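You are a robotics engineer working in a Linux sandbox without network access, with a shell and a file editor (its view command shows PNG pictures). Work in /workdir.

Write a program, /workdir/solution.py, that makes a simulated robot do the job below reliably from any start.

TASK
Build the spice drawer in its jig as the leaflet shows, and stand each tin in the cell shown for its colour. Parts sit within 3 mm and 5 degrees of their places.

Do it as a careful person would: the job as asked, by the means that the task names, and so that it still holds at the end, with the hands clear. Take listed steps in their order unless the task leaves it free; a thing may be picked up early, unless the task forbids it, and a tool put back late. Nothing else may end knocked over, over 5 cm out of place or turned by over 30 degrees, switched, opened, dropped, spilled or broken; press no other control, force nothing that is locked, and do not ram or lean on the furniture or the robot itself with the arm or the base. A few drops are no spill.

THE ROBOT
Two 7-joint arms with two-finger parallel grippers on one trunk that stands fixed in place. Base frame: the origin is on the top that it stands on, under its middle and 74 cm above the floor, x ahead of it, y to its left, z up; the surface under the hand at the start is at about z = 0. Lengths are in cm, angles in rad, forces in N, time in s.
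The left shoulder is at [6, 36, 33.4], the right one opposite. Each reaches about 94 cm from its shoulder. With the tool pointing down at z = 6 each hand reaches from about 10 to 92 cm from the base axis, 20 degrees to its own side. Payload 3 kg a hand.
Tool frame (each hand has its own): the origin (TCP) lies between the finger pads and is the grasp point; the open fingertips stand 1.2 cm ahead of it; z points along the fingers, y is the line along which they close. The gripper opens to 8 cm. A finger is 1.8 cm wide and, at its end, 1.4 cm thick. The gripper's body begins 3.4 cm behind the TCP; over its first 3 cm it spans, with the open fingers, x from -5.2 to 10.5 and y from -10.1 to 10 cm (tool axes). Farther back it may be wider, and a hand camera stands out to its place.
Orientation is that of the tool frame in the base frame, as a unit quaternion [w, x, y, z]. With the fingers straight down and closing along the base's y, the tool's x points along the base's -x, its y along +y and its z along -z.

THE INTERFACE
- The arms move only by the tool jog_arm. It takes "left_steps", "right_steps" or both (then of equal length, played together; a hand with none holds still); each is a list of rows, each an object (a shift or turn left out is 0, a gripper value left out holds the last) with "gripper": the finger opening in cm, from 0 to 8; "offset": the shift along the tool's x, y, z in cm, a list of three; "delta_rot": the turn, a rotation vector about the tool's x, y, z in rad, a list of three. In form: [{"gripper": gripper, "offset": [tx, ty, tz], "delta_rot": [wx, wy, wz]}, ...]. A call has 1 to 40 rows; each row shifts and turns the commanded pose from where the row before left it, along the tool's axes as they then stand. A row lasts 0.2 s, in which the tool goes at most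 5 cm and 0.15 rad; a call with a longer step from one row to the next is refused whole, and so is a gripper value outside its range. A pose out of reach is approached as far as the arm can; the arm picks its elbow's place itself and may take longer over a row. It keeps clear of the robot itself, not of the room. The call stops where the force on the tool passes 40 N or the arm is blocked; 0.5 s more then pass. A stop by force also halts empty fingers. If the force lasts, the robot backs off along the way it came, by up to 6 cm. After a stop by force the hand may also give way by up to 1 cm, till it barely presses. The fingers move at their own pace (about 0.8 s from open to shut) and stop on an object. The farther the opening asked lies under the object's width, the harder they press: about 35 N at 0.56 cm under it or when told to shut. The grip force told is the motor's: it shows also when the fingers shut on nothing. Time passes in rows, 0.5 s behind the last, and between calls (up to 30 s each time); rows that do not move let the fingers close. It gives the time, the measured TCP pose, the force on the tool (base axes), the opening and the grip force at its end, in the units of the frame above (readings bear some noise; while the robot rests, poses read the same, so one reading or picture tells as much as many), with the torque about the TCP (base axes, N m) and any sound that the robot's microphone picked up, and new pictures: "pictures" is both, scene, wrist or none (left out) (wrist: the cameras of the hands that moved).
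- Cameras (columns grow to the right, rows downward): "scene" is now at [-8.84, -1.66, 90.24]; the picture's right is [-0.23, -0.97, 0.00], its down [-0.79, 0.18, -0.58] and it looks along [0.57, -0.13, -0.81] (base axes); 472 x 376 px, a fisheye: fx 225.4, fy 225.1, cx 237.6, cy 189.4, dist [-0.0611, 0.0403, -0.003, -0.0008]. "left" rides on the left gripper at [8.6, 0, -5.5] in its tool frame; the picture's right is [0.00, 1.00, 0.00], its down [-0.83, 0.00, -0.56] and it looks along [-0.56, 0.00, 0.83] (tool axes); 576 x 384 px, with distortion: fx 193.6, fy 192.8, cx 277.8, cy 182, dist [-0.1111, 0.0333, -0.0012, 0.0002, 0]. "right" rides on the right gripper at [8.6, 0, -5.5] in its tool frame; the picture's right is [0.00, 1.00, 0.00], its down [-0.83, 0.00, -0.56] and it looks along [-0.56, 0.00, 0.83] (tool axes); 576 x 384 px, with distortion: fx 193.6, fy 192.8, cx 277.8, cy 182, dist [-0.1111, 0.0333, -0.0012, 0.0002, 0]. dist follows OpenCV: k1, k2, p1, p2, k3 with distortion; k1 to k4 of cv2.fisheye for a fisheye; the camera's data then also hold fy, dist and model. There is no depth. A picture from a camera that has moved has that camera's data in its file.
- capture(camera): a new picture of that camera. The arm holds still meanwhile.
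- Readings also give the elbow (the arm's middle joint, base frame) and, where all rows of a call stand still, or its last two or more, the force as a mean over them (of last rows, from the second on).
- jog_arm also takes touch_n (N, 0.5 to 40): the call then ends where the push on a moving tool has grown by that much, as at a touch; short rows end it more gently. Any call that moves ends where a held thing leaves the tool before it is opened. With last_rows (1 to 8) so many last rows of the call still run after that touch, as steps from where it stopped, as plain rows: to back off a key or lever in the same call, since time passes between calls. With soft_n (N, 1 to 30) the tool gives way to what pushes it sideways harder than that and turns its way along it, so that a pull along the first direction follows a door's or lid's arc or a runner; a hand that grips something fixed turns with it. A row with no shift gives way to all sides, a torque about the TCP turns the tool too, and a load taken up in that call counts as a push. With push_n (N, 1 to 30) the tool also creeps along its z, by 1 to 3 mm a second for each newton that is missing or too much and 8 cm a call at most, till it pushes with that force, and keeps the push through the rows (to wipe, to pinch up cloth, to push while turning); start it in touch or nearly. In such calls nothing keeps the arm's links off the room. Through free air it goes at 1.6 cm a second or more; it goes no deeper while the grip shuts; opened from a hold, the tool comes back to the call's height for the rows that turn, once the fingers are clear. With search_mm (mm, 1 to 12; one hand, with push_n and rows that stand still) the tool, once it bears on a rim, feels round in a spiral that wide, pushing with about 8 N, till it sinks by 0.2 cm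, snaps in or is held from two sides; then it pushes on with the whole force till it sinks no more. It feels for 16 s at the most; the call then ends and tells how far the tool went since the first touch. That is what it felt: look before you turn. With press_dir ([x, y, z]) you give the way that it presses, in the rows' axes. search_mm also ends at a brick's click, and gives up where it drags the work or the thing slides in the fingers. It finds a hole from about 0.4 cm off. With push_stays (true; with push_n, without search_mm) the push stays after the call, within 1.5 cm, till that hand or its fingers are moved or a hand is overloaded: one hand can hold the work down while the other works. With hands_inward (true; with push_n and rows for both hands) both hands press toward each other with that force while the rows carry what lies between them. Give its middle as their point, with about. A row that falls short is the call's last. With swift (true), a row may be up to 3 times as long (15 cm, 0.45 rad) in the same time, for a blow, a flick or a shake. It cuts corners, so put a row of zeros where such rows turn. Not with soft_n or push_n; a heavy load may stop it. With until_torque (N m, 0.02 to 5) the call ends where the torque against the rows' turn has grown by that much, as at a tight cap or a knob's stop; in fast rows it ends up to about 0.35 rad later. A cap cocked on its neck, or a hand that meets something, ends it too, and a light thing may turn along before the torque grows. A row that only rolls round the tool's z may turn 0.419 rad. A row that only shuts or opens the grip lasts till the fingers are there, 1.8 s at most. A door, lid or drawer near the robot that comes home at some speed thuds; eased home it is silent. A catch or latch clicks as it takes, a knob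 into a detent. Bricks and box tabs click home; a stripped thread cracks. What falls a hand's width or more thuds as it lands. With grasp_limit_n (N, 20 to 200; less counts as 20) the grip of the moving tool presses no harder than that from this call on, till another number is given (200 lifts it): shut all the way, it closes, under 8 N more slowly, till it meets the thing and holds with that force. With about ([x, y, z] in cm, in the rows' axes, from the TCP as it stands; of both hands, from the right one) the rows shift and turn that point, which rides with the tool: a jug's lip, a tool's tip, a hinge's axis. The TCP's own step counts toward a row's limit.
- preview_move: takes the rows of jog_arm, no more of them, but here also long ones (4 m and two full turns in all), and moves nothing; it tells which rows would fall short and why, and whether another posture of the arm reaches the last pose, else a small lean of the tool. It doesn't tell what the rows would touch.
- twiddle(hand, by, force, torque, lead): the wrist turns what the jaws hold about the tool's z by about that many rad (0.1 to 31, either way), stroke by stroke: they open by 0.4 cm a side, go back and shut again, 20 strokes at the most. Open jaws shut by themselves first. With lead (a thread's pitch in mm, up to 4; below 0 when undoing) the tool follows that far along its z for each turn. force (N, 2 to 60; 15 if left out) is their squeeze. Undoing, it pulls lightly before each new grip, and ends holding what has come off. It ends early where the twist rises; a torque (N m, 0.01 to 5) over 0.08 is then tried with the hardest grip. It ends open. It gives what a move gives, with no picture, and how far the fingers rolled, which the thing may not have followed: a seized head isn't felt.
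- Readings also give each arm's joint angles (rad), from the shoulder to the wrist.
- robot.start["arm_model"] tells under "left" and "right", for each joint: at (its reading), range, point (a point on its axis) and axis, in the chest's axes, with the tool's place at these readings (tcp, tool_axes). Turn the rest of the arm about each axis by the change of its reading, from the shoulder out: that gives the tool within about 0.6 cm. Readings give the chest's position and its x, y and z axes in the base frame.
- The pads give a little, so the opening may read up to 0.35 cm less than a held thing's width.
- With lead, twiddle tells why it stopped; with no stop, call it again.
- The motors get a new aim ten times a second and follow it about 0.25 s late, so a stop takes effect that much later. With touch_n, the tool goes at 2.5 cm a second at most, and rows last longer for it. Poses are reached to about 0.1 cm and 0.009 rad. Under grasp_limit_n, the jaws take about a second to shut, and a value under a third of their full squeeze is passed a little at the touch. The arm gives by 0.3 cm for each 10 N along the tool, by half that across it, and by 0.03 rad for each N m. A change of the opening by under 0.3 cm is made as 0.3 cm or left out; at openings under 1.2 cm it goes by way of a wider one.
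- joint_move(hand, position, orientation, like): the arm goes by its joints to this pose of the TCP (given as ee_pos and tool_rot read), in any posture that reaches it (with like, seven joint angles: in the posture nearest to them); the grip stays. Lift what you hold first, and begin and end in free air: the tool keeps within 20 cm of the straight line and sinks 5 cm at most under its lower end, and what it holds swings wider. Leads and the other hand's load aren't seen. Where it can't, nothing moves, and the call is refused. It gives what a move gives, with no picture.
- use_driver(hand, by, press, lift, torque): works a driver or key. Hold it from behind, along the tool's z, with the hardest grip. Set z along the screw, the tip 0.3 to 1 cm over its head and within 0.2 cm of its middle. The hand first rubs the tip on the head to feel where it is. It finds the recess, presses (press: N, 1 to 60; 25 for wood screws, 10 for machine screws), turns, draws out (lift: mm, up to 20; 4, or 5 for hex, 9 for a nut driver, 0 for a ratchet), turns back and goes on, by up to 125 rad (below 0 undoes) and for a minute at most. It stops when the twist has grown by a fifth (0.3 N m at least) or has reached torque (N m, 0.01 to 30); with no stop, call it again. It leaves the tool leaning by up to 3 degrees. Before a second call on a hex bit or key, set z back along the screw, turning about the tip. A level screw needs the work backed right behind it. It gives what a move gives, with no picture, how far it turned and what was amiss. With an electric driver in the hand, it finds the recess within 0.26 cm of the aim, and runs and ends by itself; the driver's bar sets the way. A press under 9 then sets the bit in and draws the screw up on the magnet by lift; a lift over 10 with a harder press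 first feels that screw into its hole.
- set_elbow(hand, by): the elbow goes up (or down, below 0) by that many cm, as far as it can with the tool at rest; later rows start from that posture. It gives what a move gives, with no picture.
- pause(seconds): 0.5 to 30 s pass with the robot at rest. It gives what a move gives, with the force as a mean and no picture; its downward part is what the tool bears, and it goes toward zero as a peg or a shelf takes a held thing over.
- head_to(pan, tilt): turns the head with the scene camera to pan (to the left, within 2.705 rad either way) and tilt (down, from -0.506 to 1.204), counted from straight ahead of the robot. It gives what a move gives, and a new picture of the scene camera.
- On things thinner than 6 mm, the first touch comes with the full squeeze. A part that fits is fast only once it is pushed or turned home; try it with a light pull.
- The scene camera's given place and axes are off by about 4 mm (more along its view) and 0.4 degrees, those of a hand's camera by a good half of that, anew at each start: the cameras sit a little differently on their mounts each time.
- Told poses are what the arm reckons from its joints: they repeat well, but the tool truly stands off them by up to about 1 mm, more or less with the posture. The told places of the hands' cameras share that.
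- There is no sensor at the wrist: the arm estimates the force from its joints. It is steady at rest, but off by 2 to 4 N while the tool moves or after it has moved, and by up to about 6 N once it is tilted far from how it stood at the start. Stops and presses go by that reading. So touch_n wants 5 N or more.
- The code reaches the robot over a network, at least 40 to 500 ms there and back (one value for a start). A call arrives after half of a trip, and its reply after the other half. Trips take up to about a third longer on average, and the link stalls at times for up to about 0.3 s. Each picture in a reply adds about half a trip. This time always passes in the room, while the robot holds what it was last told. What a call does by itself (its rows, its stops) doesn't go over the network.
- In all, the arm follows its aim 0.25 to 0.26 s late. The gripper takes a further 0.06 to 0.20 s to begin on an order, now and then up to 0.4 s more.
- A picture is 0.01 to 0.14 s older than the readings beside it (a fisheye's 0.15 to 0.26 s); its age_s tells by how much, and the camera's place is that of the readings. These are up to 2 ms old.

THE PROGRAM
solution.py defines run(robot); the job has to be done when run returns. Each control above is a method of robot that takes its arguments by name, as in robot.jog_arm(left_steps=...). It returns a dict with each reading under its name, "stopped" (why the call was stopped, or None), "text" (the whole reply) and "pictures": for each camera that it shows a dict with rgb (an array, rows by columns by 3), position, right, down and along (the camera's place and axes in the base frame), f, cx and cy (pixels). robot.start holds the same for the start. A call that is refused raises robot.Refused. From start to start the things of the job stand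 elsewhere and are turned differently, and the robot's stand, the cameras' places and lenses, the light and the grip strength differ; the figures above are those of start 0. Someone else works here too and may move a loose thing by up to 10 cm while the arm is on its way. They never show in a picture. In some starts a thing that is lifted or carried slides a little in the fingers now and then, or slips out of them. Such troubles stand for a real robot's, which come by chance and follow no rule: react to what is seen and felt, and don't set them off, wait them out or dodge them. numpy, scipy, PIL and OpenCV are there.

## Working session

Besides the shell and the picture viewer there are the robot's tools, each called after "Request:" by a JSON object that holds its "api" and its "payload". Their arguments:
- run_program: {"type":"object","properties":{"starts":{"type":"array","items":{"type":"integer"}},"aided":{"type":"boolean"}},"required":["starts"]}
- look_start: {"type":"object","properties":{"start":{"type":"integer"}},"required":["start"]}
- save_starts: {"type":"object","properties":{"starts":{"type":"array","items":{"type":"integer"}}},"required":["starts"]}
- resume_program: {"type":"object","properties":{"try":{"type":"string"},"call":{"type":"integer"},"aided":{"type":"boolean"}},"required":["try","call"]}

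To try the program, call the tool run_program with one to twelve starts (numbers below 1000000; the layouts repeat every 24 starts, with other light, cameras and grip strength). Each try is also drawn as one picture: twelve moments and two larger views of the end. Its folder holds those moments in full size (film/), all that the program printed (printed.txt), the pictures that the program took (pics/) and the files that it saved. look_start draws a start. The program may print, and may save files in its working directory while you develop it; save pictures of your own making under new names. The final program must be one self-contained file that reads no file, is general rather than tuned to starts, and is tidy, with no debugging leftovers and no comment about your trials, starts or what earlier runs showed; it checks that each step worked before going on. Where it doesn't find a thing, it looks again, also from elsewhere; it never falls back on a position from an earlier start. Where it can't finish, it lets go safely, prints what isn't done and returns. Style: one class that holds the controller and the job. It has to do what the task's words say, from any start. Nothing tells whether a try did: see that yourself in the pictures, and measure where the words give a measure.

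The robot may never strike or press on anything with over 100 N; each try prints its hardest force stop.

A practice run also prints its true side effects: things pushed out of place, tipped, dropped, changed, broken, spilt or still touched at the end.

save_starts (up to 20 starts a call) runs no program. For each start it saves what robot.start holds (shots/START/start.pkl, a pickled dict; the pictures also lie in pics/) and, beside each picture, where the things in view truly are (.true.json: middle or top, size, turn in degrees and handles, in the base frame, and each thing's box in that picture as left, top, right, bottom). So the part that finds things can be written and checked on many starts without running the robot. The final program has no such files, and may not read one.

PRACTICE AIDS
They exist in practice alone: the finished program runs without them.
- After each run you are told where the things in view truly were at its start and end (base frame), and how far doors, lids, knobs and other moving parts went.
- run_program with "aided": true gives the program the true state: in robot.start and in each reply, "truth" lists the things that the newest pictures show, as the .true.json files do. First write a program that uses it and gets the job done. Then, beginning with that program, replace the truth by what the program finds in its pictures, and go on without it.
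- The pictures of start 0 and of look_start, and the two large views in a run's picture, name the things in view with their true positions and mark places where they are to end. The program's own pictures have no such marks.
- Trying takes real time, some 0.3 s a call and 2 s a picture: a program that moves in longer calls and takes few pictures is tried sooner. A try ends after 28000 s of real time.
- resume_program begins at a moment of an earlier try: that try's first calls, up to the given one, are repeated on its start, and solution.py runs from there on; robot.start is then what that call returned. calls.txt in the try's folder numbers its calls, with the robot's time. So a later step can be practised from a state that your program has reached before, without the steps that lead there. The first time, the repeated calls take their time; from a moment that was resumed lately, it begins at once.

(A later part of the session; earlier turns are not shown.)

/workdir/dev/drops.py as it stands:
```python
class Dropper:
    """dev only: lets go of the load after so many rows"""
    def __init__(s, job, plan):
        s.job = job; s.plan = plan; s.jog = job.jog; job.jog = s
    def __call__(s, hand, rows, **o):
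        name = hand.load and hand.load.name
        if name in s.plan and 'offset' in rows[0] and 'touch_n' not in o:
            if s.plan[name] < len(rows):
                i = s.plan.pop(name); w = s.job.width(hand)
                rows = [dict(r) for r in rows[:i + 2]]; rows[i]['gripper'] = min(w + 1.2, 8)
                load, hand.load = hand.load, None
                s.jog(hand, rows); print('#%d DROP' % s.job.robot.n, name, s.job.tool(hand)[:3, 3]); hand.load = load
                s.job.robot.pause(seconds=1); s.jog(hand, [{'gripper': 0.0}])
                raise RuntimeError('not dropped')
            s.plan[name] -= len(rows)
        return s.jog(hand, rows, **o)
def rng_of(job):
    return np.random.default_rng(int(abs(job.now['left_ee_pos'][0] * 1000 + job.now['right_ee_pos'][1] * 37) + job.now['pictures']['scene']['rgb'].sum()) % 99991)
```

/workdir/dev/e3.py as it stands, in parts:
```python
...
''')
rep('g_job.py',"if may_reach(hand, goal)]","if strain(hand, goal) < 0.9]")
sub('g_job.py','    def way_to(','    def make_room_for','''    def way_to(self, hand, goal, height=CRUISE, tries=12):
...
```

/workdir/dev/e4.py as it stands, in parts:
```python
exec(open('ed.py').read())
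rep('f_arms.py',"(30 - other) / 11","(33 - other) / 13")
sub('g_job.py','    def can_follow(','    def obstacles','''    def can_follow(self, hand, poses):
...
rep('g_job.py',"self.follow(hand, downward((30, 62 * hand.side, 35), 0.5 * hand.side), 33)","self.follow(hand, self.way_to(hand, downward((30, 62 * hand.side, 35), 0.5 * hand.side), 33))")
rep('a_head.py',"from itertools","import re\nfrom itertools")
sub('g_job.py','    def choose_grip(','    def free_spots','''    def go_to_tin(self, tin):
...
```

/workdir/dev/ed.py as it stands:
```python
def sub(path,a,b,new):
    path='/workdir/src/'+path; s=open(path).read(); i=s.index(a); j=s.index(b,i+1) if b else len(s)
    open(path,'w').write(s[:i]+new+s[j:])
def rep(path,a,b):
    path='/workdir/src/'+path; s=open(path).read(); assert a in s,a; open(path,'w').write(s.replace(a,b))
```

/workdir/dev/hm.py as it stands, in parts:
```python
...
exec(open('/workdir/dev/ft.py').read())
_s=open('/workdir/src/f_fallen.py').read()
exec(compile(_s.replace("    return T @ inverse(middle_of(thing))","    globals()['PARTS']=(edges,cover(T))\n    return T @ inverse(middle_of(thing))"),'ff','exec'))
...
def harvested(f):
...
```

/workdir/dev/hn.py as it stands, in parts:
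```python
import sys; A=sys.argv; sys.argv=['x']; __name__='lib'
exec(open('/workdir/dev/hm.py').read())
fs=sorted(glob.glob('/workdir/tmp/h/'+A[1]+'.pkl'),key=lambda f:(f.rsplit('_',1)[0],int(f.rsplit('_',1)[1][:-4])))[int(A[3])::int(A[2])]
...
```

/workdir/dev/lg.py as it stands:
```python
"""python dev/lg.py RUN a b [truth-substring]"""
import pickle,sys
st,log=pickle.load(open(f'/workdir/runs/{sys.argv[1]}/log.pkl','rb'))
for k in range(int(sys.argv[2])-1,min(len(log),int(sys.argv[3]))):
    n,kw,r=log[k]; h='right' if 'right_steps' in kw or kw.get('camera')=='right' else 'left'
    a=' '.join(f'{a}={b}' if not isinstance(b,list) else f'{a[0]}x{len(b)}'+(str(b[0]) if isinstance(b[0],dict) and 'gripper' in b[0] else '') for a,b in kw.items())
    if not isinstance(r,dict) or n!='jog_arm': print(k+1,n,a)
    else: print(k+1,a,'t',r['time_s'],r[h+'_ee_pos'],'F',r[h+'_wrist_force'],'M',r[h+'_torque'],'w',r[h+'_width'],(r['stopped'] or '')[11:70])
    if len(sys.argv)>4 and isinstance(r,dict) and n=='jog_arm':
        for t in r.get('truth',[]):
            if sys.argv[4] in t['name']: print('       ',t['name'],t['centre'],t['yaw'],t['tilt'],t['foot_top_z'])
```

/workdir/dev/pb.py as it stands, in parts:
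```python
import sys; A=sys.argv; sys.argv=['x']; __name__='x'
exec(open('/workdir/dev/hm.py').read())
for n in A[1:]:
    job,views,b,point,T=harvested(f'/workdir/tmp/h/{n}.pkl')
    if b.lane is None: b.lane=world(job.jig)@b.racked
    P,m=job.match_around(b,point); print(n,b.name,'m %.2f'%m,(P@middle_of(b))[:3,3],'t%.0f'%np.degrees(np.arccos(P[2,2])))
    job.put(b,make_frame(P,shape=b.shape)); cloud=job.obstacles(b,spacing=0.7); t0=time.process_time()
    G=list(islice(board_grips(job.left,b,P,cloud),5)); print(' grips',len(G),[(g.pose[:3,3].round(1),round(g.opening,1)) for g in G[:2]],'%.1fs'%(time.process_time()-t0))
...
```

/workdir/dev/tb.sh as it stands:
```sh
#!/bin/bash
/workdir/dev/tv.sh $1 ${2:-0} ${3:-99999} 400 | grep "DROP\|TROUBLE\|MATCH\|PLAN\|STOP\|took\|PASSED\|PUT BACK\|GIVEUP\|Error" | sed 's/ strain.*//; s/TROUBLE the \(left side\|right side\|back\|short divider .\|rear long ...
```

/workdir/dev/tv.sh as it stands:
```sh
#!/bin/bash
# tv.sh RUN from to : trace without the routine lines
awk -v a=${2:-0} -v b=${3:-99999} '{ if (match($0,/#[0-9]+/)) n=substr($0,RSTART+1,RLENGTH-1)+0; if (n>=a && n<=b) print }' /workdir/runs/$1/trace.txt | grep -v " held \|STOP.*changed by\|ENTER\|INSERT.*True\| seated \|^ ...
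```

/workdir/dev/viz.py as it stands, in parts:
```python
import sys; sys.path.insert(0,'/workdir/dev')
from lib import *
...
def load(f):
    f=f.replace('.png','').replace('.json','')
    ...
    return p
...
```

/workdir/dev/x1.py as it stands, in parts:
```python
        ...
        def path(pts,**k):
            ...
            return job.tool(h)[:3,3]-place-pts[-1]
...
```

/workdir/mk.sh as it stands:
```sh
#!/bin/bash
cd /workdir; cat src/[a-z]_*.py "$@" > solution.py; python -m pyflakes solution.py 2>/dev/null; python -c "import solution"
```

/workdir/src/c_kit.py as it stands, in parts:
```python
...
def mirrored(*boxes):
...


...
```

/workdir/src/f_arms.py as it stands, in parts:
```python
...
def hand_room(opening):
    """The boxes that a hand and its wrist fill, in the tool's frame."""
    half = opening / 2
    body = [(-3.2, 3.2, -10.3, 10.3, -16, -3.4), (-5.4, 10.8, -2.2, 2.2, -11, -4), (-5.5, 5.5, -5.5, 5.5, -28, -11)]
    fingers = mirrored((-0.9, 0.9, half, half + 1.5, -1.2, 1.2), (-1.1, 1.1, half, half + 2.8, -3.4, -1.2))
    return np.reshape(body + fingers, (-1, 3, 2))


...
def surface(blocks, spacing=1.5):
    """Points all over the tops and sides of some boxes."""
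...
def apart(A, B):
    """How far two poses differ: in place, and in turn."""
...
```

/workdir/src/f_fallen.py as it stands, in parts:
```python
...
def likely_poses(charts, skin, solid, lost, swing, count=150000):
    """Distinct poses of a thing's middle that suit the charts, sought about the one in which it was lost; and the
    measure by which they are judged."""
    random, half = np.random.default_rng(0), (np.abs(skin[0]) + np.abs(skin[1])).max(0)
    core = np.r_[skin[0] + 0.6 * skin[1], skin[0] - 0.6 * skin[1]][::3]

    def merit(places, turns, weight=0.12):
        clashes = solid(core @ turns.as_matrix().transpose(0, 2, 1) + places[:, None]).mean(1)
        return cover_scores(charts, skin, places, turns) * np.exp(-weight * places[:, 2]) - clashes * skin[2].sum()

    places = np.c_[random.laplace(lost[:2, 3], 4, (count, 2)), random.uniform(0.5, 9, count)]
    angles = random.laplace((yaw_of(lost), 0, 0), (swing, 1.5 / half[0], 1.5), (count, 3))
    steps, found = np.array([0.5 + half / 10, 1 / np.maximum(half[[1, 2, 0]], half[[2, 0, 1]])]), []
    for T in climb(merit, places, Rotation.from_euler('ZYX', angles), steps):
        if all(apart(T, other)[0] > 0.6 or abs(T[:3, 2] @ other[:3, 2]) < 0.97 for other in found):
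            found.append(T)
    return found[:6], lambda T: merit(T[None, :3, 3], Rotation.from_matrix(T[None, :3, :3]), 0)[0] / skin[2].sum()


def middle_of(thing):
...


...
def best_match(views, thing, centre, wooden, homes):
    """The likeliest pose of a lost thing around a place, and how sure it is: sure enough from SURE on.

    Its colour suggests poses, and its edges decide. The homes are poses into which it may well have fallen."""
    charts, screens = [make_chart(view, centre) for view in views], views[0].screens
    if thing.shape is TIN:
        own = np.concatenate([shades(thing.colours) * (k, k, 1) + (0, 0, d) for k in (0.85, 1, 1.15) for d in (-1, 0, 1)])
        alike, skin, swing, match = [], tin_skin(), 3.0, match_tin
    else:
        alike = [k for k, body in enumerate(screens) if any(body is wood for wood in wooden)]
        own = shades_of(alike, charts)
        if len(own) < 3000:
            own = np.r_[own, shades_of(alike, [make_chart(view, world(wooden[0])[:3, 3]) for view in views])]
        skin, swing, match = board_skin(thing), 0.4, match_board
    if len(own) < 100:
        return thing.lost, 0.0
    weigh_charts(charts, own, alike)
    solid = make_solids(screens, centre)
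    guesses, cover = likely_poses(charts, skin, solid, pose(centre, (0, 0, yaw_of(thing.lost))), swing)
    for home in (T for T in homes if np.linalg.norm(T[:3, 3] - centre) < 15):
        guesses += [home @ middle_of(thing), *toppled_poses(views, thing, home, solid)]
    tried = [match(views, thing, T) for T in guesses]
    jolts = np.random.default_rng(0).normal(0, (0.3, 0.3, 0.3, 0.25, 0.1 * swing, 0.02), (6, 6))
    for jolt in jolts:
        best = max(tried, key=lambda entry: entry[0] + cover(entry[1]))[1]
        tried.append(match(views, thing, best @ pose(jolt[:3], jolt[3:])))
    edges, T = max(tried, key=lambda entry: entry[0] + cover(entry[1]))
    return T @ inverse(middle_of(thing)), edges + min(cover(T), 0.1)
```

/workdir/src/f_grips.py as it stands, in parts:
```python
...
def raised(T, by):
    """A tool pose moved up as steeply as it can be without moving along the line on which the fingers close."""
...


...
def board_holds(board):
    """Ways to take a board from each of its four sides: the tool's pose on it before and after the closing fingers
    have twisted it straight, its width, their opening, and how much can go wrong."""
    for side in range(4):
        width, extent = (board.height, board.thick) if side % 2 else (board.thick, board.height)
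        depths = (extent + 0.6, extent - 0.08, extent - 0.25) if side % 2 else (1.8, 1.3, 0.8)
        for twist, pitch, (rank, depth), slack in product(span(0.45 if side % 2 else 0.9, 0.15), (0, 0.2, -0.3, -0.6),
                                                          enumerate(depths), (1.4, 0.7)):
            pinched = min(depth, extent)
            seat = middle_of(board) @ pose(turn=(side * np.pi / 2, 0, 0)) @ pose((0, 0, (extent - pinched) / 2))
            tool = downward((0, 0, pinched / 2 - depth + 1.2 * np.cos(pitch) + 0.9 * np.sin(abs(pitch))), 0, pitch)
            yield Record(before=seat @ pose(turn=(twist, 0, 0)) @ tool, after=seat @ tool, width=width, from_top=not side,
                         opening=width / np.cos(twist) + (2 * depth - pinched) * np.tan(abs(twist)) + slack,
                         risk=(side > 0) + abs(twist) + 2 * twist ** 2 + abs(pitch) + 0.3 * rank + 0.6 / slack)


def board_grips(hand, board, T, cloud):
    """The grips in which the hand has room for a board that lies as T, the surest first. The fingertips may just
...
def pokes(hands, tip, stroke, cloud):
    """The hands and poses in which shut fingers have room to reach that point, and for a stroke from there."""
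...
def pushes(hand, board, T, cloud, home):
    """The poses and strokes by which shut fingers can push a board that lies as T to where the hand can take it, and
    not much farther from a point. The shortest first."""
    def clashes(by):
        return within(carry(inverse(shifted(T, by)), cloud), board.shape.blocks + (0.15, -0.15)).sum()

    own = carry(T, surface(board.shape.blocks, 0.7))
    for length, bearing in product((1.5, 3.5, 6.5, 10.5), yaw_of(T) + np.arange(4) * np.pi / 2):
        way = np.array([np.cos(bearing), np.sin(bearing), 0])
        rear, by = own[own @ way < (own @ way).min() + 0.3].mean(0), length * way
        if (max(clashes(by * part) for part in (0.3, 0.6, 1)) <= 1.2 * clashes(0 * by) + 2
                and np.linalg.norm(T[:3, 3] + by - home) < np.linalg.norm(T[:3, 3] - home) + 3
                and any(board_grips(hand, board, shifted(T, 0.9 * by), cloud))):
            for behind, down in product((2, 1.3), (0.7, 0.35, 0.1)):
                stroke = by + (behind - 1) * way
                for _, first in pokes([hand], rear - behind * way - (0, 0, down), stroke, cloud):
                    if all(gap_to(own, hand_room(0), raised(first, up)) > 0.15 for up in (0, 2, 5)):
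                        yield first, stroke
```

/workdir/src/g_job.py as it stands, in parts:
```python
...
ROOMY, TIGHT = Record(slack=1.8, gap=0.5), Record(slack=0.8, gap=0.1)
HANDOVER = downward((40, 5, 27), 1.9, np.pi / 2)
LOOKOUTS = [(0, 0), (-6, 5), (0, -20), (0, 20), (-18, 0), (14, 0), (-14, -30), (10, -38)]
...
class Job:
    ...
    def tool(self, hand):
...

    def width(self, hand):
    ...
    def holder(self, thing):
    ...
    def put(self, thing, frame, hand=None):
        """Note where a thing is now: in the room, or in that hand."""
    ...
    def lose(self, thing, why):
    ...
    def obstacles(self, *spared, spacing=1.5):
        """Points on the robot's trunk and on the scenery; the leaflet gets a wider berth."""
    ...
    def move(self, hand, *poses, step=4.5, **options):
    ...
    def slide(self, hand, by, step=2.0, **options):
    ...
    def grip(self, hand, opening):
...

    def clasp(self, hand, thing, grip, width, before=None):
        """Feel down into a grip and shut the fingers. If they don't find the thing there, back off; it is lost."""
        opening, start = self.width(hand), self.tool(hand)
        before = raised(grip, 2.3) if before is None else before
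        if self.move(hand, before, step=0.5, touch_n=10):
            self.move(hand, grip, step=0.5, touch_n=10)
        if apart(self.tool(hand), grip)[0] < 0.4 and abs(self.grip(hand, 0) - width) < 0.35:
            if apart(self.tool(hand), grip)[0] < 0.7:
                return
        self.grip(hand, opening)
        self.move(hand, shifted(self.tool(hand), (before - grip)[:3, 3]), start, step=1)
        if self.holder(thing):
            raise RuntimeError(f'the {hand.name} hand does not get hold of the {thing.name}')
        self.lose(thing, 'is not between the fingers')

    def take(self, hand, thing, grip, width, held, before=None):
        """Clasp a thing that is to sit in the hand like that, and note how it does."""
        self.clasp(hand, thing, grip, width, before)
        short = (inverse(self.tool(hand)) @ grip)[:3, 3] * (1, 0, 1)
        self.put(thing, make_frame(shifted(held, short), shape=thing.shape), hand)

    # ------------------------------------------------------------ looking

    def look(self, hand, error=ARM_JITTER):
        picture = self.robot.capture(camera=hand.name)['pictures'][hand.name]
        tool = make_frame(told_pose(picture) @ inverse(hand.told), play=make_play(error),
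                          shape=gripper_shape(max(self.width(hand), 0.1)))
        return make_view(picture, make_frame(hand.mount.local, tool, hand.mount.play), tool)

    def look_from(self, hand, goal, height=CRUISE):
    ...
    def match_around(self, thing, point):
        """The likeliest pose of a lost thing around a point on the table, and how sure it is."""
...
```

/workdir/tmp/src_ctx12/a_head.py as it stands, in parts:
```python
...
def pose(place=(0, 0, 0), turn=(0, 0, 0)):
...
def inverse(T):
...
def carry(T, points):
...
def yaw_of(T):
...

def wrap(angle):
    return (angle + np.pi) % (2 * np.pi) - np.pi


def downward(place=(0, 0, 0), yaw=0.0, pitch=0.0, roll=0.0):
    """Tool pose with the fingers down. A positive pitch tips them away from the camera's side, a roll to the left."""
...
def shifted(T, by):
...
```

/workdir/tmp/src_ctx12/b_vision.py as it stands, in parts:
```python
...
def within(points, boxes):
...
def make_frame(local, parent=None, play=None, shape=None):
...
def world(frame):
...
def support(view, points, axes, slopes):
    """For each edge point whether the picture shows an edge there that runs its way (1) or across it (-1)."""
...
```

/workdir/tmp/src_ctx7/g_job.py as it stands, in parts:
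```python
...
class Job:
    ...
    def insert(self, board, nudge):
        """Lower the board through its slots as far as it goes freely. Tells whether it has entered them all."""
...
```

```bash
cd /workdir && export OMP_NUM_THREADS=1 OPENBLAS_NUM_THREADS=1; cat > /tmp/e2.py <<'E'
import sys; sys.path.insert(0,'/workdir/dev')
from ed import *
rep('a_head.py', """def wrap(angle):""", """def heading_of(T):
    return float(np.arctan2(T[1, 0], T[0, 0]))


def wrap(angle):""")
rep('f_fallen.py', "angles = random.laplace((yaw_of(lost), 0, 0)", "angles = random.laplace((heading_of(lost), 0, 0)")
rep('f_fallen.py', "pose(centre, (0, 0, yaw_of(thing.lost))), swing)", "shifted(thing.lost, centre - thing.lost[:3, 3]), swing)")
rep('f_grips.py', "yaw_of(T) + np.arange(4) * np.pi / 2", "heading_of(T) + np.arange(4) * np.pi / 2")
rep('g_job.py', "HANDOVER = downward((40, 5, 27), 1.9, np.pi / 2)", "HANDOVER = downward((37.5, 5, 29), 1.9, np.pi / 2)")
E
python /tmp/e2.py; (timeout 570 python dev/harvest.py 050_start93 050_start103 & timeout 570 python dev/harvest.py 050_start102 050_start96; wait); ls tmp/h | grep ^050
```

```text
050_start102_109.pkl
050_start102_122.pkl
050_start102_135.pkl
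050_start102_148.pkl
050_start102_161.pkl
050_start102_174.pkl
050_start103_149.pkl
050_start103_162.pkl
050_start103_80.pkl
050_start93_101.pkl
050_start93_122.pkl
050_start93_143.pkl
050_start93_164.pkl
050_start93_243.pkl
050_start93_256.pkl
050_start93_269.pkl
050_start93_282.pkl
050_start93_295.pkl
050_start93_308.pkl
050_start93_80.pkl
050_start96_112.pkl
050_start96_133.pkl
050_start96_153.pkl
050_start96_214.pkl
050_start96_294.pkl
050_start96_343.pkl
050_start96_356.pkl
050_start96_91.pkl
```

```bash
cd /workdir && export OMP_NUM_THREADS=1 OPENBLAS_NUM_THREADS=1; (timeout 560 python dev/pb.py 050_start93_243 050_start96_343 > tmp/a.txt 2>&1 & timeout 560 python dev/pb.py 050_start102_109 > tmp/b.txt 2>&1; wait); cat tmp/a.txt tmp/b.txt; for n in 93 96; do dev/tb.sh 050_start$n | head -14; done
```

```text
050_start93_243 right side m 0.80 [40.749 28.146  2.4  ] t91
 grips 0 [] 2.9s
050_start96_343 right side m 0.73 [36.581 39.864  2.349] t89
 grips 0 [] 2.4s
050_start102_109 right side m 0.81 [37.195 17.661  2.362] t90
 grips 0 [] 2.9s
 push [49.6 17.8  3.4] [-0.48  0.    0.  ] [-7.5 -0.1  0. ] 19.1s
 push [49.6 17.8  3.4] [-2.22  0.    0.  ] [-7.5 -0.1  0. ] 19.2s
 push [48.9 17.8  3.4] [0.4 0.  0. ] [-10.8  -0.1   0. ] 21.8s
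#65 DROP left side [0.14 0.32 -1.22]
#67 ! has slipped out of the fingers
#80 M 0.77 [36.99 26.98 3.24] y-2 t64 T[37.1 26.9 3.1] y0.0 t60
#83 P [32.83 -0.33 4.44 0.32 -0.32 0.51] open 4.1
#88 ! is not between the fingers
#101 M 0.80 [37.1 26.87 2.97] y-1 t60 T[37.1 26.9 3.0] y0.0 t61
#104 P [37.51 -0.29 4.03 0.28 -0.01 0.6] open 3.6
#109 ! is not between the fingers
#122 M 0.81 [37.09 26.88 2.99] y-0 t59 T[37.1 26.9 3.0] y0.0 t61
#125 P [38.64 -0.28 4.1 0.28 -0. 0.59] open 3.6
#130 ! is not between the fingers
#143 M 0.80 [37.17 26.87 2.95] y-1 t59 T[37.2 26.9 3.0] y0.0 t61
#146 P [39.88 -0.27 4.03 0.27 -0.01 0.59] open 3.6
#151 ! is not between the fingers
#76 DROP left side [1.18 0.55 -3.14]
#78 ! has slipped out of the fingers
#91 M 0.68 [39.65 36.67 3.14] y-2 t70 T[39.8 36.7 3.1] y-1.0 t67
#94 P [36.06 -0.03 3.98 0. -0.01 0.47] open 4.7
#99 ! is not between the fingers
#112 M 0.71 [39.74 36.82 3.02] y-2 t70 T[39.9 36.8 2.9] y0.0 t67
#115 P [33.8 -0.03 4.04 0.02 -0.31 0.48] open 4.7
#120 ! is not between the fingers
#133 M 0.70 [39.85 36.79 3.02] y-2 t70 T[40.0 36.8 2.9] y0.0 t67
#136 P [36.34 -0.05 4.39 0.04 -0.01 0.63] open 3.4
 #139 took left w 1.36 [2.38 0. 5.71 0. 314.16 0.]
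#140 ! has slipped out of the fingers
#153 M 0.81 [40.22 36.29 2.12] y-180 t109 T[40.3 36.3 2.2] y4.0 t108
#156 P [33.04 0. 3.13 0.07 -0.28 0.18] open 6.1
```

```bash
cd /workdir && python dev/lg.py 050_start93 83 88 | cut -c1-220;  python dev/lg.py 050_start93 104 109 | cut -c1-220; python dev/lg.py 050_start96 94 99 | cut -c1-220; dev/tv.sh 050_start93 80 180 400 | grep "PLAN\|took" | cut -c1-220
```

```text
83 lx9 t 167.1 [36.97, 22.91, 8.82] F [-1.1, -0.7, 1.8] M [-0.15, -0.16, 0.03] w 4.05 
84 lx6 touch_n=10 t 169.1 [36.99, 24.02, 6.45] F [-1.2, -1.1, 1.6] M [0.06, -0.13, 0.05] w 4.05 
85 lx5 touch_n=10 t 170.8 [36.97, 25.21, 4.45] F [-1.7, -1.0, 1.7] M [-0.08, -0.18, -0.01] w 4.05 
86 lx1{'gripper': 0.0} t 172.2 [37.0, 25.26, 4.75] F [-3.2, 0.8, 12.2] M [0.47, -0.03, 0.11] w 1.72 
87 lx1{'gripper': 4.05} t 174.1 [37.04, 25.26, 4.71] F [-1.0, -0.4, 1.8] M [-0.02, -0.1, 0.05] w 4.05 
88 lx6 t 176.0 [36.82, 22.94, 8.61] F [-1.2, 0.2, 1.8] M [-0.19, -0.01, -0.12] w 4.05 
104 lx10 t 223.4 [41.91, 22.36, 8.15] F [-1.1, -1.1, 1.6] M [-0.11, 0.0, 0.13] w 3.59 
105 lx6 touch_n=10 t 225.4 [41.87, 23.95, 5.91] F [-1.7, 0.3, 0.7] M [0.01, -0.19, -0.03] w 3.59 
106 lx5 touch_n=10 t 227.1 [41.92, 25.17, 4.05] F [-1.4, -0.5, 0.9] M [-0.09, -0.16, 0.09] w 3.59 
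107 lx1{'gripper': 0.0} t 228.5 [41.96, 25.29, 4.33] F [-2.6, 4.1, 11.2] M [0.35, -0.25, 0.03] w 1.72 
108 lx1{'gripper': 3.59} t 230.5 [41.99, 25.33, 4.33] F [-1.4, 0.0, 0.2] M [0.02, -0.2, -0.08] w 3.55 
109 lx6 t 232.5 [41.86, 22.24, 7.94] F [-0.6, 0.0, 1.3] M [-0.16, -0.05, 0.04] w 3.55 
94 lx10 t 172.8 [41.88, 32.67, 8.34] F [0.9, -0.1, -1.5] M [-0.01, -0.01, 0.42] w 4.76 
95 lx6 touch_n=10 t 174.7 [42.01, 33.8, 6.12] F [-0.6, -0.7, -3.6] M [0.04, -0.19, 0.48] w 4.76 
96 lx5 touch_n=10 t 176.4 [42.03, 34.94, 3.97] F [0.4, -0.4, -1.2] M [-0.04, -0.02, 0.27] w 4.76 
97 lx1{'gripper': 0.0} t 177.7 [42.11, 35.15, 4.46] F [2.7, 4.9, 11.8] M [0.5, 0.02, 0.32] w 1.93 
98 lx1{'gripper': 4.76} t 179.4 [42.11, 35.12, 4.41] F [-0.3, 1.1, 0.1] M [-0.27, -0.08, 0.41] w 4.72 
99 lx6 t 181.3 [41.77, 32.54, 7.9] F [0.6, -0.5, -0.7] M [-0.09, 0.04, 0.14] w 4.72 
#83 PLAN left side [36.99 29.31 2.08] left [32.83 -0.33 4.44 0.32 -0.32 0.51] open 4.1 strain 0.04 1
#104 PLAN left side [37.1 29.12 1.66] left [37.51 -0.29 4.03 0.28 -0.01 0.6] open 3.6 strain 0.04 2
#125 PLAN left side [37.1 29.11 1.67] left [38.64 -0.28 4.1 0.28 -0. 0.59] open 3.6 strain 0.04 3
#146 PLAN left side [37.17 29.11 1.63] left [39.88 -0.27 4.03 0.27 -0.01 0.59] open 3.6 strain 0.04 4
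#167 PLAN left side [37.16 29.09 1.69] left [33.15 -0.35 4.65 0.34 -0.31 0.58] open 3.4 strain 0.04 5
 #170 took left w 1.51 tool in thing [0.02 0. 5.5 -0. -284.16 -0.]
```

```bash
cd /workdir && export OMP_NUM_THREADS=1 OPENBLAS_NUM_THREADS=1; cat > /tmp/e3.py <<'E'
import sys; sys.path.insert(0,'/workdir/dev')
from ed import *
rep('f_arms.py', """    fingers = mirrored((-0.9, 0.9, half, half + 1.5, -1.2, 1.2), (-1.1, 1.1, half, half + 2.8, -3.4, -1.2))
""", """    fingers = mirrored((-0.9, 0.9, half, half + 1.5, -1.2, 1.2), (-1.1, 1.1, half, half + 2.25, -2.2, -1.2),
                       (-1.1, 1.1, half, half + 2.8, -3.4, -2.2))
""")
rep('f_grips.py', "(extent + 0.6, extent - 0.08, extent - 0.25) if side % 2", "(extent + 0.6, extent - 0.08, max(extent - 0.6, 0.35)) if side % 2")
rep('f_grips.py', "product((1.5, 3.5, 6.5, 10.5),", "product((1.0, 2.0, 3.5, 6.5, 10.5),")
sub('g_job.py', "    def clasp(self", "    # ------------------------------------------------------------ looking", '''    def clasp(self, hand, thing, grip, width, before=None):
        """Feel down into a grip and shut the fingers; gives the pose in which they shut. A thing that sits cocked in
        them is eased off its support. If they don't find the thing there, back off; it is lost."""
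        opening, start = self.width(hand), self.tool(hand)
        before = raised(grip, 2.3) if before is None else before
        if self.move(hand, before, step=0.5, touch_n=10):
            self.move(hand, grip, step=0.5, touch_n=10)
        if apart(self.tool(hand), grip)[0] < 0.4:
            excess, shut = self.grip(hand, 0) - width, self.tool(hand)
            if 0.15 < excess < 1.2 and self.now[hand.name + '_wrist_force'][2] > 7:
                self.slide(hand, (0, 0, 1.2), 0.2)
            if abs(self.width(hand) - width) < 0.35 and apart(shut, grip)[0] < 0.7:
                return shut
        self.grip(hand, opening)
        self.move(hand, shifted(self.tool(hand), (before - grip)[:3, 3]), start, step=1)
        if self.holder(thing):
            raise RuntimeError(f'the {hand.name} hand does not get hold of the {thing.name}')
        return self.lose(thing, 'is not between the fingers')

    def take(self, hand, thing, grip, width, held, before=None):
        """Clasp a thing that is to sit in the hand like that, and note how it does."""
        short = (inverse(self.clasp(hand, thing, grip, width, before)) @ grip)[:3, 3] * (1, 0, 1)
        self.put(thing, make_frame(shifted(held, short), shape=thing.shape), hand)

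''')
E
python /tmp/e3.py; grep -n "clasp" dev/spy.py | head; (timeout 560 python dev/pb.py 050_start93_243 050_start102_109 > tmp/a.txt 2>&1 & timeout 560 python dev/pb.py 050_start96_343 > tmp/b.txt 2>&1; wait); cat tmp/a.txt tmp/b.txt
```

```text
050_start93_243 right side m 0.80 [40.749 28.146  2.4  ] t91
 grips 0 [] 3.9s
050_start102_109 right side m 0.81 [37.195 17.661  2.362] t90
 grips 0 [] 3.4s
 push [49.6 17.8  3.4] [-0.48  0.    0.  ] [-7.5 -0.1  0. ] 34.4s
 push [49.6 17.8  3.4] [-2.22  0.    0.  ] [-7.5 -0.1  0. ] 34.6s
 push [48.9 17.8  3.4] [0.4 0.  0. ] [-10.8  -0.1   0. ] 37.9s
050_start96_343 right side m 0.73 [36.581 39.864  2.349] t89
 grips 0 [] 3.4s
```

```bash
cd /workdir && export OMP_NUM_THREADS=1 OPENBLAS_NUM_THREADS=1; cat > dev/pc.py <<'E'
import sys; A=sys.argv; sys.argv=['x']; __name__='x'
exec(open('/workdir/dev/hm.py').read())
for n in A[1:]:
    job,views,board,point,T=harvested(f'/workdir/tmp/h/{n}.pkl'); c=f'/workdir/tmp/P_{n}.npy'
    if board.lane is None: board.lane=world(job.jig)@board.racked
    if not os.path.exists(c): np.save(c,job.match_around(board,point)[0])
    T=np.load(c); job.put(board,make_frame(T,shape=board.shape)); cloud=job.obstacles(board,spacing=0.7); hand=job.left
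    print(n,(inverse(world(job.jig))@T@middle_of(board)).round(2)[:3])
    own = carry(T, surface(board.shape.blocks, 0.7))
    clashes=lambda by: within(carry(inverse(shifted(T, by)), cloud), board.shape.blocks + (0.15, -0.15)).sum()
    for length, k in product((0.6,1.0, 1.5,2.0,2.7), (1,3)):
        bearing=heading_of(T)+k*np.pi/2; way = np.array([np.cos(bearing), np.sin(bearing), 0])
        rear, by = own[own @ way < (own @ way).min() + 0.3].mean(0), length * way
        pk=[len(list(islice(pokes([hand], rear - behind * way - (0, 0, down), by + (behind - 1) * way, cloud),3))) for behind, down in product((2, 1.3), (0.7, 0.1))]
        print(length,way.round(1),'clash',clashes(0*by),clashes(by),'grip',any(board_grips(hand, board, shifted(T, 0.9 * by), cloud)),pk,rear.round(1))
E
(python dev/pc.py 050_start93_243 > tmp/a.txt 2>&1 & python dev/pc.py 050_start96_343 > tmp/b.txt 2>&1; wait); cat tmp/a.txt tmp/b.txt
```

```text
050_start93_243 [[ 1.    0.   -0.03 10.9 ]
 [-0.03 -0.01 -1.   21.16]
 [-0.    1.   -0.01  2.32]]
0.6 [0. 1. 0.] clash 0 0 grip True [0, 0, 0, 0] [40.2 25.6  2.4]
0.6 [-0. -1.  0.] clash 0 0 grip False [0, 3, 0, 3] [40.3 30.8  2.4]
1.0 [0. 1. 0.] clash 0 0 grip True [0, 0, 0, 0] [40.2 25.6  2.4]
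1.0 [-0. -1.  0.] clash 0 0 grip False [0, 3, 0, 3] [40.3 30.8  2.4]
1.5 [0. 1. 0.] clash 0 0 grip True [0, 0, 0, 0] [40.2 25.6  2.4]
1.5 [-0. -1.  0.] clash 0 0 grip False [0, 3, 0, 3] [40.3 30.8  2.4]
2.0 [0. 1. 0.] clash 0 0 grip False [0, 0, 0, 0] [40.2 25.6  2.4]
2.0 [-0. -1.  0.] clash 0 0 grip False [0, 3, 0, 3] [40.3 30.8  2.4]
2.7 [0. 1. 0.] clash 0 0 grip False [0, 0, 0, 0] [40.2 25.6  2.4]
2.7 [-0. -1.  0.] clash 0 17 grip False [0, 3, 0, 3] [40.3 30.8  2.4]
050_start96_343 [[ 1.    0.   -0.    6.77]
 [-0.    0.01 -1.   22.95]
 [-0.    1.    0.01  2.28]]
0.6 [-0.  1.  0.] clash 28 34 grip False [0, 3, 0, 3] [36.1 37.3  2.4]
0.6 [ 0. -1.  0.] clash 28 46 grip True [0, 0, 0, 3] [36.1 42.5  2.3]
1.0 [-0.  1.  0.] clash 28 44 grip False [0, 3, 0, 3] [36.1 37.3  2.4]
1.0 [ 0. -1.  0.] clash 28 42 grip True [0, 0, 0, 3] [36.1 42.5  2.3]
1.5 [-0.  1.  0.] clash 28 50 grip False [0, 2, 0, 3] [36.1 37.3  2.4]
1.5 [ 0. -1.  0.] clash 28 41 grip False [0, 0, 0, 3] [36.1 42.5  2.3]
2.0 [-0.  1.  0.] clash 28 39 grip False [0, 2, 0, 3] [36.1 37.3  2.4]
2.0 [ 0. -1.  0.] clash 28 35 grip False [0, 0, 0, 3] [36.1 42.5  2.3]
2.7 [-0.  1.  0.] clash 28 56 grip False [0, 1, 0, 3] [36.1 37.3  2.4]
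2.7 [ 0. -1.  0.] clash 28 33 grip False [0, 0, 0, 3] [36.1 42.5  2.3]
```

```bash
cd /workdir && export OMP_NUM_THREADS=1 OPENBLAS_NUM_THREADS=1; cat > /tmp/e4.py <<'E'
import sys; sys.path.insert(0,'/workdir/dev')
from ed import *
rep('f_grips.py', "inverse(shifted(T, by)), cloud), board.shape.blocks + (0.15, -0.15))", "inverse(shifted(T, by + (0, 0, 0.25))), cloud), board.shape.blocks + (0.15, -0.15))")
rep('f_grips.py', """            for behind, down in product((2, 1.3), (0.7, 0.35, 0.1)):
                stroke = by + (behind - 1) * way
                for _, first in pokes([hand], rear - behind * way - (0, 0, down), stroke, cloud):
""", """            for aside, behind, down in product((0, 2, -2), (2, 1.3), (0.7, 0.35, 0.1)):
                stroke, tip = by + (behind - 1) * way, rear - behind * way + np.cross((0, 0, aside), way) - (0, 0, down)
                for _, first in pokes([hand], tip, stroke, cloud):
""")
E
python /tmp/e4.py; (timeout 560 python dev/pb.py 050_start93_243  > tmp/a.txt 2>&1 & timeout 560 python dev/pb.py 050_start96_343 > tmp/b.txt 2>&1; wait); cat tmp/a.txt tmp/b.txt
```

```text
050_start93_243 right side m 0.80 [40.749 28.146  2.4  ] t91
 grips 0 [] 3.8s
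 push [42.1 24.2  2.9] [-1.26  0.    0.  ] [0.  1.3 0. ] 11.3s
050_start96_343 right side m 0.73 [36.581 39.864  2.349] t89
 grips 0 [] 3.4s
 push [36.1 43.8  3.4] [-1.82  0.    0.  ] [ 0.  -1.3  0. ] 15.2s
 push [34.1 43.8  3.6] [-1.84 -0.35  0.  ] [ 0.  -1.3  0. ] 17.2s
```

```bash
cd /workdir && rm -rf tmp/src_ctx13 && cp -r src tmp/src_ctx13 && ./mk.sh dev/spy.py dev/drops.py dev/chaos_c.py && tail -5 solution.py; diff <(tail -c 3000 runs/050_start93/solution.py) <(tail -c 3000 solution.py) | head
```

```text
        if thing.steps > 13:
            print('#%d GIVEUP' % self.robot.n, thing.name); failed.append(thing.name); break
        self.attempt(self.loosen_up)
        self.attempt(self.locate if not thing.frame else self.move_tin if thing.shape is TIN else self.mount_board, thing)
    TROUBLES[:] = ['%d troubles' % len(TROUBLES)] + ['GIVEUP ' + f for f in failed]
1c1
< xc(file=_sys.stdout); last = repr(e)
---
> k.print_exc(file=_sys.stdout); last = repr(e)
45c45
<         self.attempt(self.unroll, self.right)
---
>         self.attempt(self.loosen_up)
```

Request:
{"api": "run_program", "payload": {"starts": [93,96,101,102,103,104], "aided": true}}

```text
start 93: the program ran to its end; ended at 1685 s after 821 calls; force stops 0; side effects: none; picture: runs/051_start93/film.png
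truly, at the start (base frame, cm): drawer side middle [37.1, 28.5, 3.2], turned 0.0 degrees; drawer side middle [37.1, 32.2, 3.2], turned 0.0 degrees; drawer back middle [37.5, 35.9, 3.2], turned 0.0 degrees; long divider middle [37.5, 39.6, 2.4], turned 0.0 degrees; long divider middle [37.5, 43.3, 2.4], turned 0.0 degrees; short divider middle [29.0, 47.0, 2.4], turned 0.0 degrees; short divider middle [29.0, 50.7, 2.4], turned 0.0 degrees; short divider middle [45.9, 47.0, 2.4], turned 0.0 degrees; short divider middle [45.9, 50.7, 2.4], turned 0.0 degrees; paprika tin middle [21.0, -34.3, 3.5], turned -82.0 degrees; sage tin middle [49.3, -25.8, 3.5], turned -26.0 degrees; turmeric tin middle [14.9, -2.9, 3.5], turned -167.0 degrees; pepper tin middle [34.2, -29.4, 3.5], turned 30.0 degrees; mace tin middle [39.6, -21.3, 3.5], turned -121.0 degrees; juniper tin middle [58.2, -28.0, 3.5], turned -109.0 degrees; salt tin middle [30.2, -15.0, 3.5], turned -162.0 degrees
truly, at the end (base frame, cm): drawer side middle [39.6, 22.3, 3.4], turned 0.0 degrees; drawer side middle [39.6, -8.4, 3.4], turned 0.0 degrees; drawer back middle [47.6, 6.9, 3.4], turned -90.0 degrees; long divider middle [41.2, 7.0, 2.6], turned -90.0 degrees; long divider middle [35.2, 7.0, 2.6], turned -90.0 degrees; short divider middle [40.7, 10.0, 2.6], turned 0.0 degrees; short divider middle [35.9, 10.0, 4.7], turned -71.0 degrees; short divider middle [40.7, -2.0, 2.6], turned 0.0 degrees; short divider middle [40.7, 4.0, 2.6], turned 0.0 degrees; paprika tin middle [21.0, -34.3, 3.5], turned -82.0 degrees; sage tin middle [49.3, -25.8, 3.5], turned -26.0 degrees; turmeric tin middle [14.9, -2.9, 3.5], turned -167.0 degrees; pepper tin middle [34.2, -29.4, 3.5], turned 30.0 degrees;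 mace tin middle [39.6, -21.3, 3.5], turned -121.0 degrees; juniper tin middle [58.2, -28.0, 3.5], turned -109.0 degrees; salt tin middle [30.2, -15.0, 3.5], turned -162.0 degrees
END|8|0|cpu 287||12 troubles|GIVEUP short divider 4

start 96: the program ran to its end; ended at 393 s after 165 calls; force stops 0; side effects: none; picture: runs/051_start96/film.png
truly, at the start (base frame, cm): drawer side middle [37.1, 38.5, 3.2], turned 0.0 degrees; drawer side middle [37.1, 42.2, 3.2], turned 0.0 degrees; drawer back middle [37.5, 45.9, 3.2], turned 0.0 degrees; long divider middle [37.5, 49.6, 2.4], turned 0.0 degrees; long divider middle [37.5, 53.3, 2.4], turned 0.0 degrees; short divider middle [29.0, 57.0, 2.4], turned 0.0 degrees; short divider middle [29.0, 60.7, 2.4], turned 0.0 degrees; short divider middle [45.9, 57.0, 2.4], turned 0.0 degrees; short divider middle [45.9, 60.7, 2.4], turned 0.0 degrees; paprika tin middle [32.3, -7.1, 3.5], turned -70.0 degrees; sage tin middle [9.0, -9.4, 3.5], turned 18.0 degrees; turmeric tin middle [13.5, 5.2, 3.5], turned 130.0 degrees; pepper tin middle [22.1, -30.0, 3.5], turned -4.0 degrees; mace tin middle [36.5, -25.0, 3.5], turned 91.0 degrees; juniper tin middle [37.3, -18.2, 3.5], turned 11.0 degrees; salt tin middle [16.0, 21.6, 3.5], turned 71.0 degrees
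truly, at the end (base frame, cm): drawer side middle [39.6, 38.9, 2.4], turned 1.0 degrees; drawer side middle [37.1, 42.2, 3.2], turned 0.0 degrees; drawer back middle [37.5, 45.9, 3.2], turned 0.0 degrees; long divider middle [37.5, 49.6, 2.4], turned 0.0 degrees; long divider middle [37.5, 53.3, 2.4], turned 0.0 degrees; short divider middle [29.0, 57.0, 2.4], turned 0.0 degrees; short divider middle [29.0, 60.7, 2.4], turned 0.0 degrees; short divider middle [45.9, 57.0, 2.4], turned 0.0 degrees; short divider middle [45.9, 60.7, 2.4], turned 0.0 degrees; paprika tin middle [32.3, -7.1, 3.5], turned -70.0 degrees; sage tin middle [9.0, -9.4, 3.5], turned 18.0 degrees; turmeric tin middle [13.5, 5.2, 3.5], turned 130.0 degrees; pepper tin middle [22.1, -30.0, 3.5], turned -4.0 degrees; mace tin middle [36.5, -25.0, 3.5], turned 91.0 degrees; juniper tin middle [37.3, -18.2, 3.5], turned 11.0 degrees; salt tin middle [16.0, 21.6, 3.5], turned 71.0 degrees
END|0|0|cpu 405||7 troubles|GIVEUP left side

start 101: the program ran to its end; ended at 822 s after 413 calls; force stops 0; side effects: none; picture: runs/051_start101/film.png
truly, at the start (base frame, cm): drawer side middle [37.1, 23.5, 3.2], turned 0.0 degrees; drawer side middle [37.1, 27.2, 3.2], turned 0.0 degrees; drawer back middle [37.5, 30.9, 3.2], turned 0.0 degrees; long divider middle [37.5, 34.6, 2.4], turned 0.0 degrees; long divider middle [37.5, 38.3, 2.4], turned 0.0 degrees; short divider middle [29.0, 42.0, 2.4], turned 0.0 degrees; short divider middle [29.0, 45.7, 2.4], turned 0.0 degrees; short divider middle [45.9, 42.0, 2.4], turned 0.0 degrees; short divider middle [45.9, 45.7, 2.4], turned 0.0 degrees; paprika tin middle [24.6, -23.5, 3.5], turned 174.0 degrees; sage tin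 middle [50.2, -25.2, 3.5], turned -146.0 degrees; pepper tin middle [7.1, -12.6, 3.5], turned -89.0 degrees; mace tin middle [25.2, -36.3, 3.5], turned -158.0 degrees; juniper tin middle [40.1, -43.1, 3.5], turned 139.0 degrees; salt tin middle [38.9, -19.9, 3.5], turned -80.0 degrees; cloves tin middle [18.1, -9.6, 3.5], turned 18.0 degrees
truly, at the end (base frame, cm): drawer side middle [39.6, 17.3, 3.4], turned 0.0 degrees; drawer side middle [39.5, -13.3, 3.4], turned 0.0 degrees; drawer back middle [47.5, 1.9, 3.4], turned -90.0 degrees; long divider middle [28.4, 35.6, 2.1], turned -1.0 degrees; long divider middle [37.5, 38.3, 2.4], turned 0.0 degrees; short divider middle [29.0, 42.0, 2.4], turned 0.0 degrees; short divider middle [29.0, 45.7, 2.4], turned 0.0 degrees; short divider middle [45.9, 42.0, 2.4], turned 0.0 degrees; short divider middle [45.9, 45.7, 2.4], turned 0.0 degrees; paprika tin middle [24.6, -23.5, 3.5], turned 174.0 degrees; sage tin middle [50.2, -25.2, 3.5], turned -146.0 degrees; turmeric tin middle [18.3, -37.5, 3.5], turned -5.0 degrees; pepper tin middle [7.1, -12.6, 3.5], turned -89.0 degrees; mace tin middle [25.2, -36.3, 3.5], turned -158.0 degrees; juniper tin middle [40.1, -43.1, 3.5], turned 139.0 degrees; salt tin middle [38.9, -19.9, 3.5], turned -80.0 degrees
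END|3|0|cpu 468||9 troubles|GIVEUP rear long divider

start 102: the program ran to its end; ended at 1342 s after 708 calls; force stops 0; side effects: none; picture: runs/051_start102/film.png
truly, at the start (base frame, cm): drawer side middle [37.1, 18.5, 3.2], turned 0.0 degrees; drawer side middle [37.1, 22.2, 3.2], turned 0.0 degrees; drawer back middle [37.5, 25.9, 3.2], turned 0.0 degrees; long divider middle [37.5, 29.6, 2.4], turned 0.0 degrees; long divider middle [37.5, 33.3, 2.4], turned 0.0 degrees; short divider middle [29.0, 37.0, 2.4], turned 0.0 degrees; short divider middle [29.0, 40.7, 2.4], turned 0.0 degrees; short divider middle [45.9, 37.0, 2.4], turned 0.0 degrees; short divider middle [45.9, 40.7, 2.4], turned 0.0 degrees; paprika tin middle [37.5, -55.6, 3.5], turned 14.0 degrees; sage tin middle [48.4, -52.8, 3.5], turned 61.0 degrees; turmeric tin middle [9.8, -10.8, 3.5], turned 91.0 degrees; pepper tin middle [41.3, -32.2, 3.5], turned -156.0 degrees; juniper tin middle [20.7, -30.0, 3.5], turned -160.0 degrees; salt tin middle [29.1, -25.1, 3.5], turned -96.0 degrees; cloves tin middle [49.3, -33.8, 3.5], turned -171.0 degrees
truly, at the end (base frame, cm): drawer side middle [39.6, 12.3, 3.4], turned 0.0 degrees; drawer side middle [39.6, -18.3, 3.4], turned 0.0 degrees; drawer back middle [47.6, -3.1, 3.4], turned -90.0 degrees; long divider middle [41.3, -3.0, 2.6], turned -90.0 degrees; long divider middle [35.3, -3.0, 2.6], turned -90.0 degrees; short divider middle [40.7, 0.0, 2.6], turned -1.0 degrees; short divider middle [40.7, 6.0, 2.6], turned 0.0 degrees; short divider middle [40.7, -12.0, 2.6], turned 0.0 degrees; short divider middle [40.7, -6.0, 2.6], turned -1.0 degrees; paprika tin middle [37.5, -55.6, 3.5], turned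 14.0 degrees; sage tin middle [48.4, -52.8, 3.5], turned 61.0 degrees; turmeric tin middle [9.8, -10.8, 3.5], turned 91.0 degrees; pepper tin middle [41.3, -32.2, 3.5], turned -156.0 degrees; mace tin middle [22.1, -47.5, 3.5], turned 97.0 degrees; juniper tin middle [20.7, -30.0, 3.5], turned -160.0 degrees; salt tin middle [29.1, -25.1, 3.5], turned -96.0 degrees
END|9|0|cpu 245||6 troubles

start 103: the program ran to its end; ended at 502 s after 201 calls; force stops 0; side effects: none; picture: runs/051_start103/film.png
truly, at the start (base frame, cm): drawer side middle [37.1, 48.5, 3.2], turned 0.0 degrees; drawer side middle [37.1, 52.2, 3.2], turned 0.0 degrees; drawer back middle [37.5, 55.9, 3.2], turned 0.0 degrees; long divider middle [37.5, 59.6, 2.4], turned 0.0 degrees; long divider middle [37.5, 63.3, 2.4], turned 0.0 degrees; short divider middle [29.0, 67.0, 2.4], turned 0.0 degrees; short divider middle [29.0, 70.7, 2.4], turned 0.0 degrees; short divider middle [45.9, 67.0, 2.4], turned 0.0 degrees; short divider middle [45.9, 70.7, 2.4], turned 0.0 degrees; paprika tin middle [5.3, 13.3, 3.5], turned 154.0 degrees; sage tin middle [15.9, 20.1, 3.5], turned -121.0 degrees; turmeric tin middle [40.0, 3.4, 3.5], turned -106.0 degrees; pepper tin middle [30.7, -3.4, 3.5], turned -117.0 degrees; mace tin middle [39.3, -9.5, 3.5], turned -112.0 degrees; juniper tin middle [46.9, -22.3, 3.5], turned -55.0 degrees; salt tin middle [25.1, -21.3, 3.5], turned 122.0 degrees
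truly, at the end (base frame, cm): drawer side middle [40.1, 49.9, 3.4], turned 0.0 degrees; drawer side middle [37.2, 52.5, 3.2], turned 0.0 degrees; drawer back middle [37.5, 55.9, 3.2], turned 0.0 degrees; long divider middle [37.5, 59.6, 2.4], turned 0.0 degrees; long divider middle [37.5, 63.3, 2.4], turned 0.0 degrees; short divider middle [29.0, 67.0, 2.4], turned 0.0 degrees; short divider middle [29.0, 70.7, 2.4], turned 0.0 degrees; short divider middle [45.9, 67.0, 2.4], turned 0.0 degrees; short divider middle [45.9, 70.7, 2.4], turned 0.0 degrees; paprika tin middle [5.3, 13.3, 3.5], turned 154.0 degrees; sage tin middle [15.9, 20.1, 3.5], turned -121.0 degrees; turmeric tin middle [40.0, 3.4, 3.5], turned -106.0 degrees; pepper tin middle [30.7, -3.4, 3.5], turned -117.0 degrees; mace tin middle [39.3, -9.5, 3.5], turned -112.0 degrees; juniper tin middle [46.9, -22.3, 3.5], turned -55.0 degrees; salt tin middle [25.1, -21.3, 3.5], turned 122.0 degrees
END|0|0|cpu 446||7 troubles|GIVEUP left side

start 104: the program ran to its end; ended at 1940 s after 984 calls; force stops 0; side effects: none; picture: runs/051_start104/film.png
truly, at the start (base frame, cm): drawer side middle [32.1, 28.5, 3.2], turned 0.0 degrees; drawer side middle [32.1, 32.2, 3.2], turned 0.0 degrees; drawer back middle [32.5, 35.9, 3.2], turned 0.0 degrees; long divider middle [32.5, 39.6, 2.4], turned 0.0 degrees; long divider middle [32.5, 43.3, 2.4], turned 0.0 degrees; short divider middle [24.0, 47.0, 2.4], turned 0.0 degrees; short divider middle [24.0, 50.7, 2.4], turned 0.0 degrees; short divider middle [40.9, 47.0, 2.4], turned 0.0 degrees; short divider middle [40.9, 50.7, 2.4], turned 0.0 degrees; paprika tin middle [29.8, -40.1, 3.5], turned -147.0 degrees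; sage tin middle [32.3, -26.2, 3.5], turned -134.0 degrees; turmeric tin middle [23.9, -17.5, 3.5], turned -119.0 degrees; pepper tin middle [43.1, -41.5, 3.5], turned -125.0 degrees; mace tin middle [4.9, -22.8, 3.5], turned 28.0 degrees; juniper tin middle [52.3, -26.1, 3.5], turned 46.0 degrees; salt tin middle [14.3, 0.4, 3.5], turned -86.0 degrees
truly, at the end (base frame, cm): drawer side middle [34.7, 22.3, 3.4], turned 0.0 degrees; drawer side middle [34.7, -8.3, 3.4], turned 0.0 degrees; drawer back middle [42.7, 6.9, 3.4], turned -90.0 degrees; long divider middle [36.3, 6.9, 2.6], turned -90.0 degrees; long divider middle [30.3, 6.9, 2.6], turned -90.0 degrees; short divider middle [35.8, 9.9, 2.6], turned 0.0 degrees; short divider middle [35.7, 15.9, 2.6], turned 0.0 degrees; short divider middle [35.8, -2.1, 2.6], turned 0.0 degrees; short divider middle [35.8, 3.9, 2.6], turned 0.0 degrees; paprika tin middle [29.8, -40.1, 3.5], turned -147.0 degrees; sage tin middle [32.3, -26.2, 3.5], turned -134.0 degrees; turmeric tin middle [23.9, -17.5, 3.5], turned -119.0 degrees; pepper tin middle [43.1, -41.5, 3.5], turned -125.0 degrees; mace tin middle [4.9, -22.8, 3.5], turned 28.0 degrees; juniper tin middle [52.3, -26.1, 3.5], turned 46.0 degrees; salt tin middle [14.3, 0.4, 3.5], turned -86.0 degrees
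END|9|0|cpu 291||14 troubles
```

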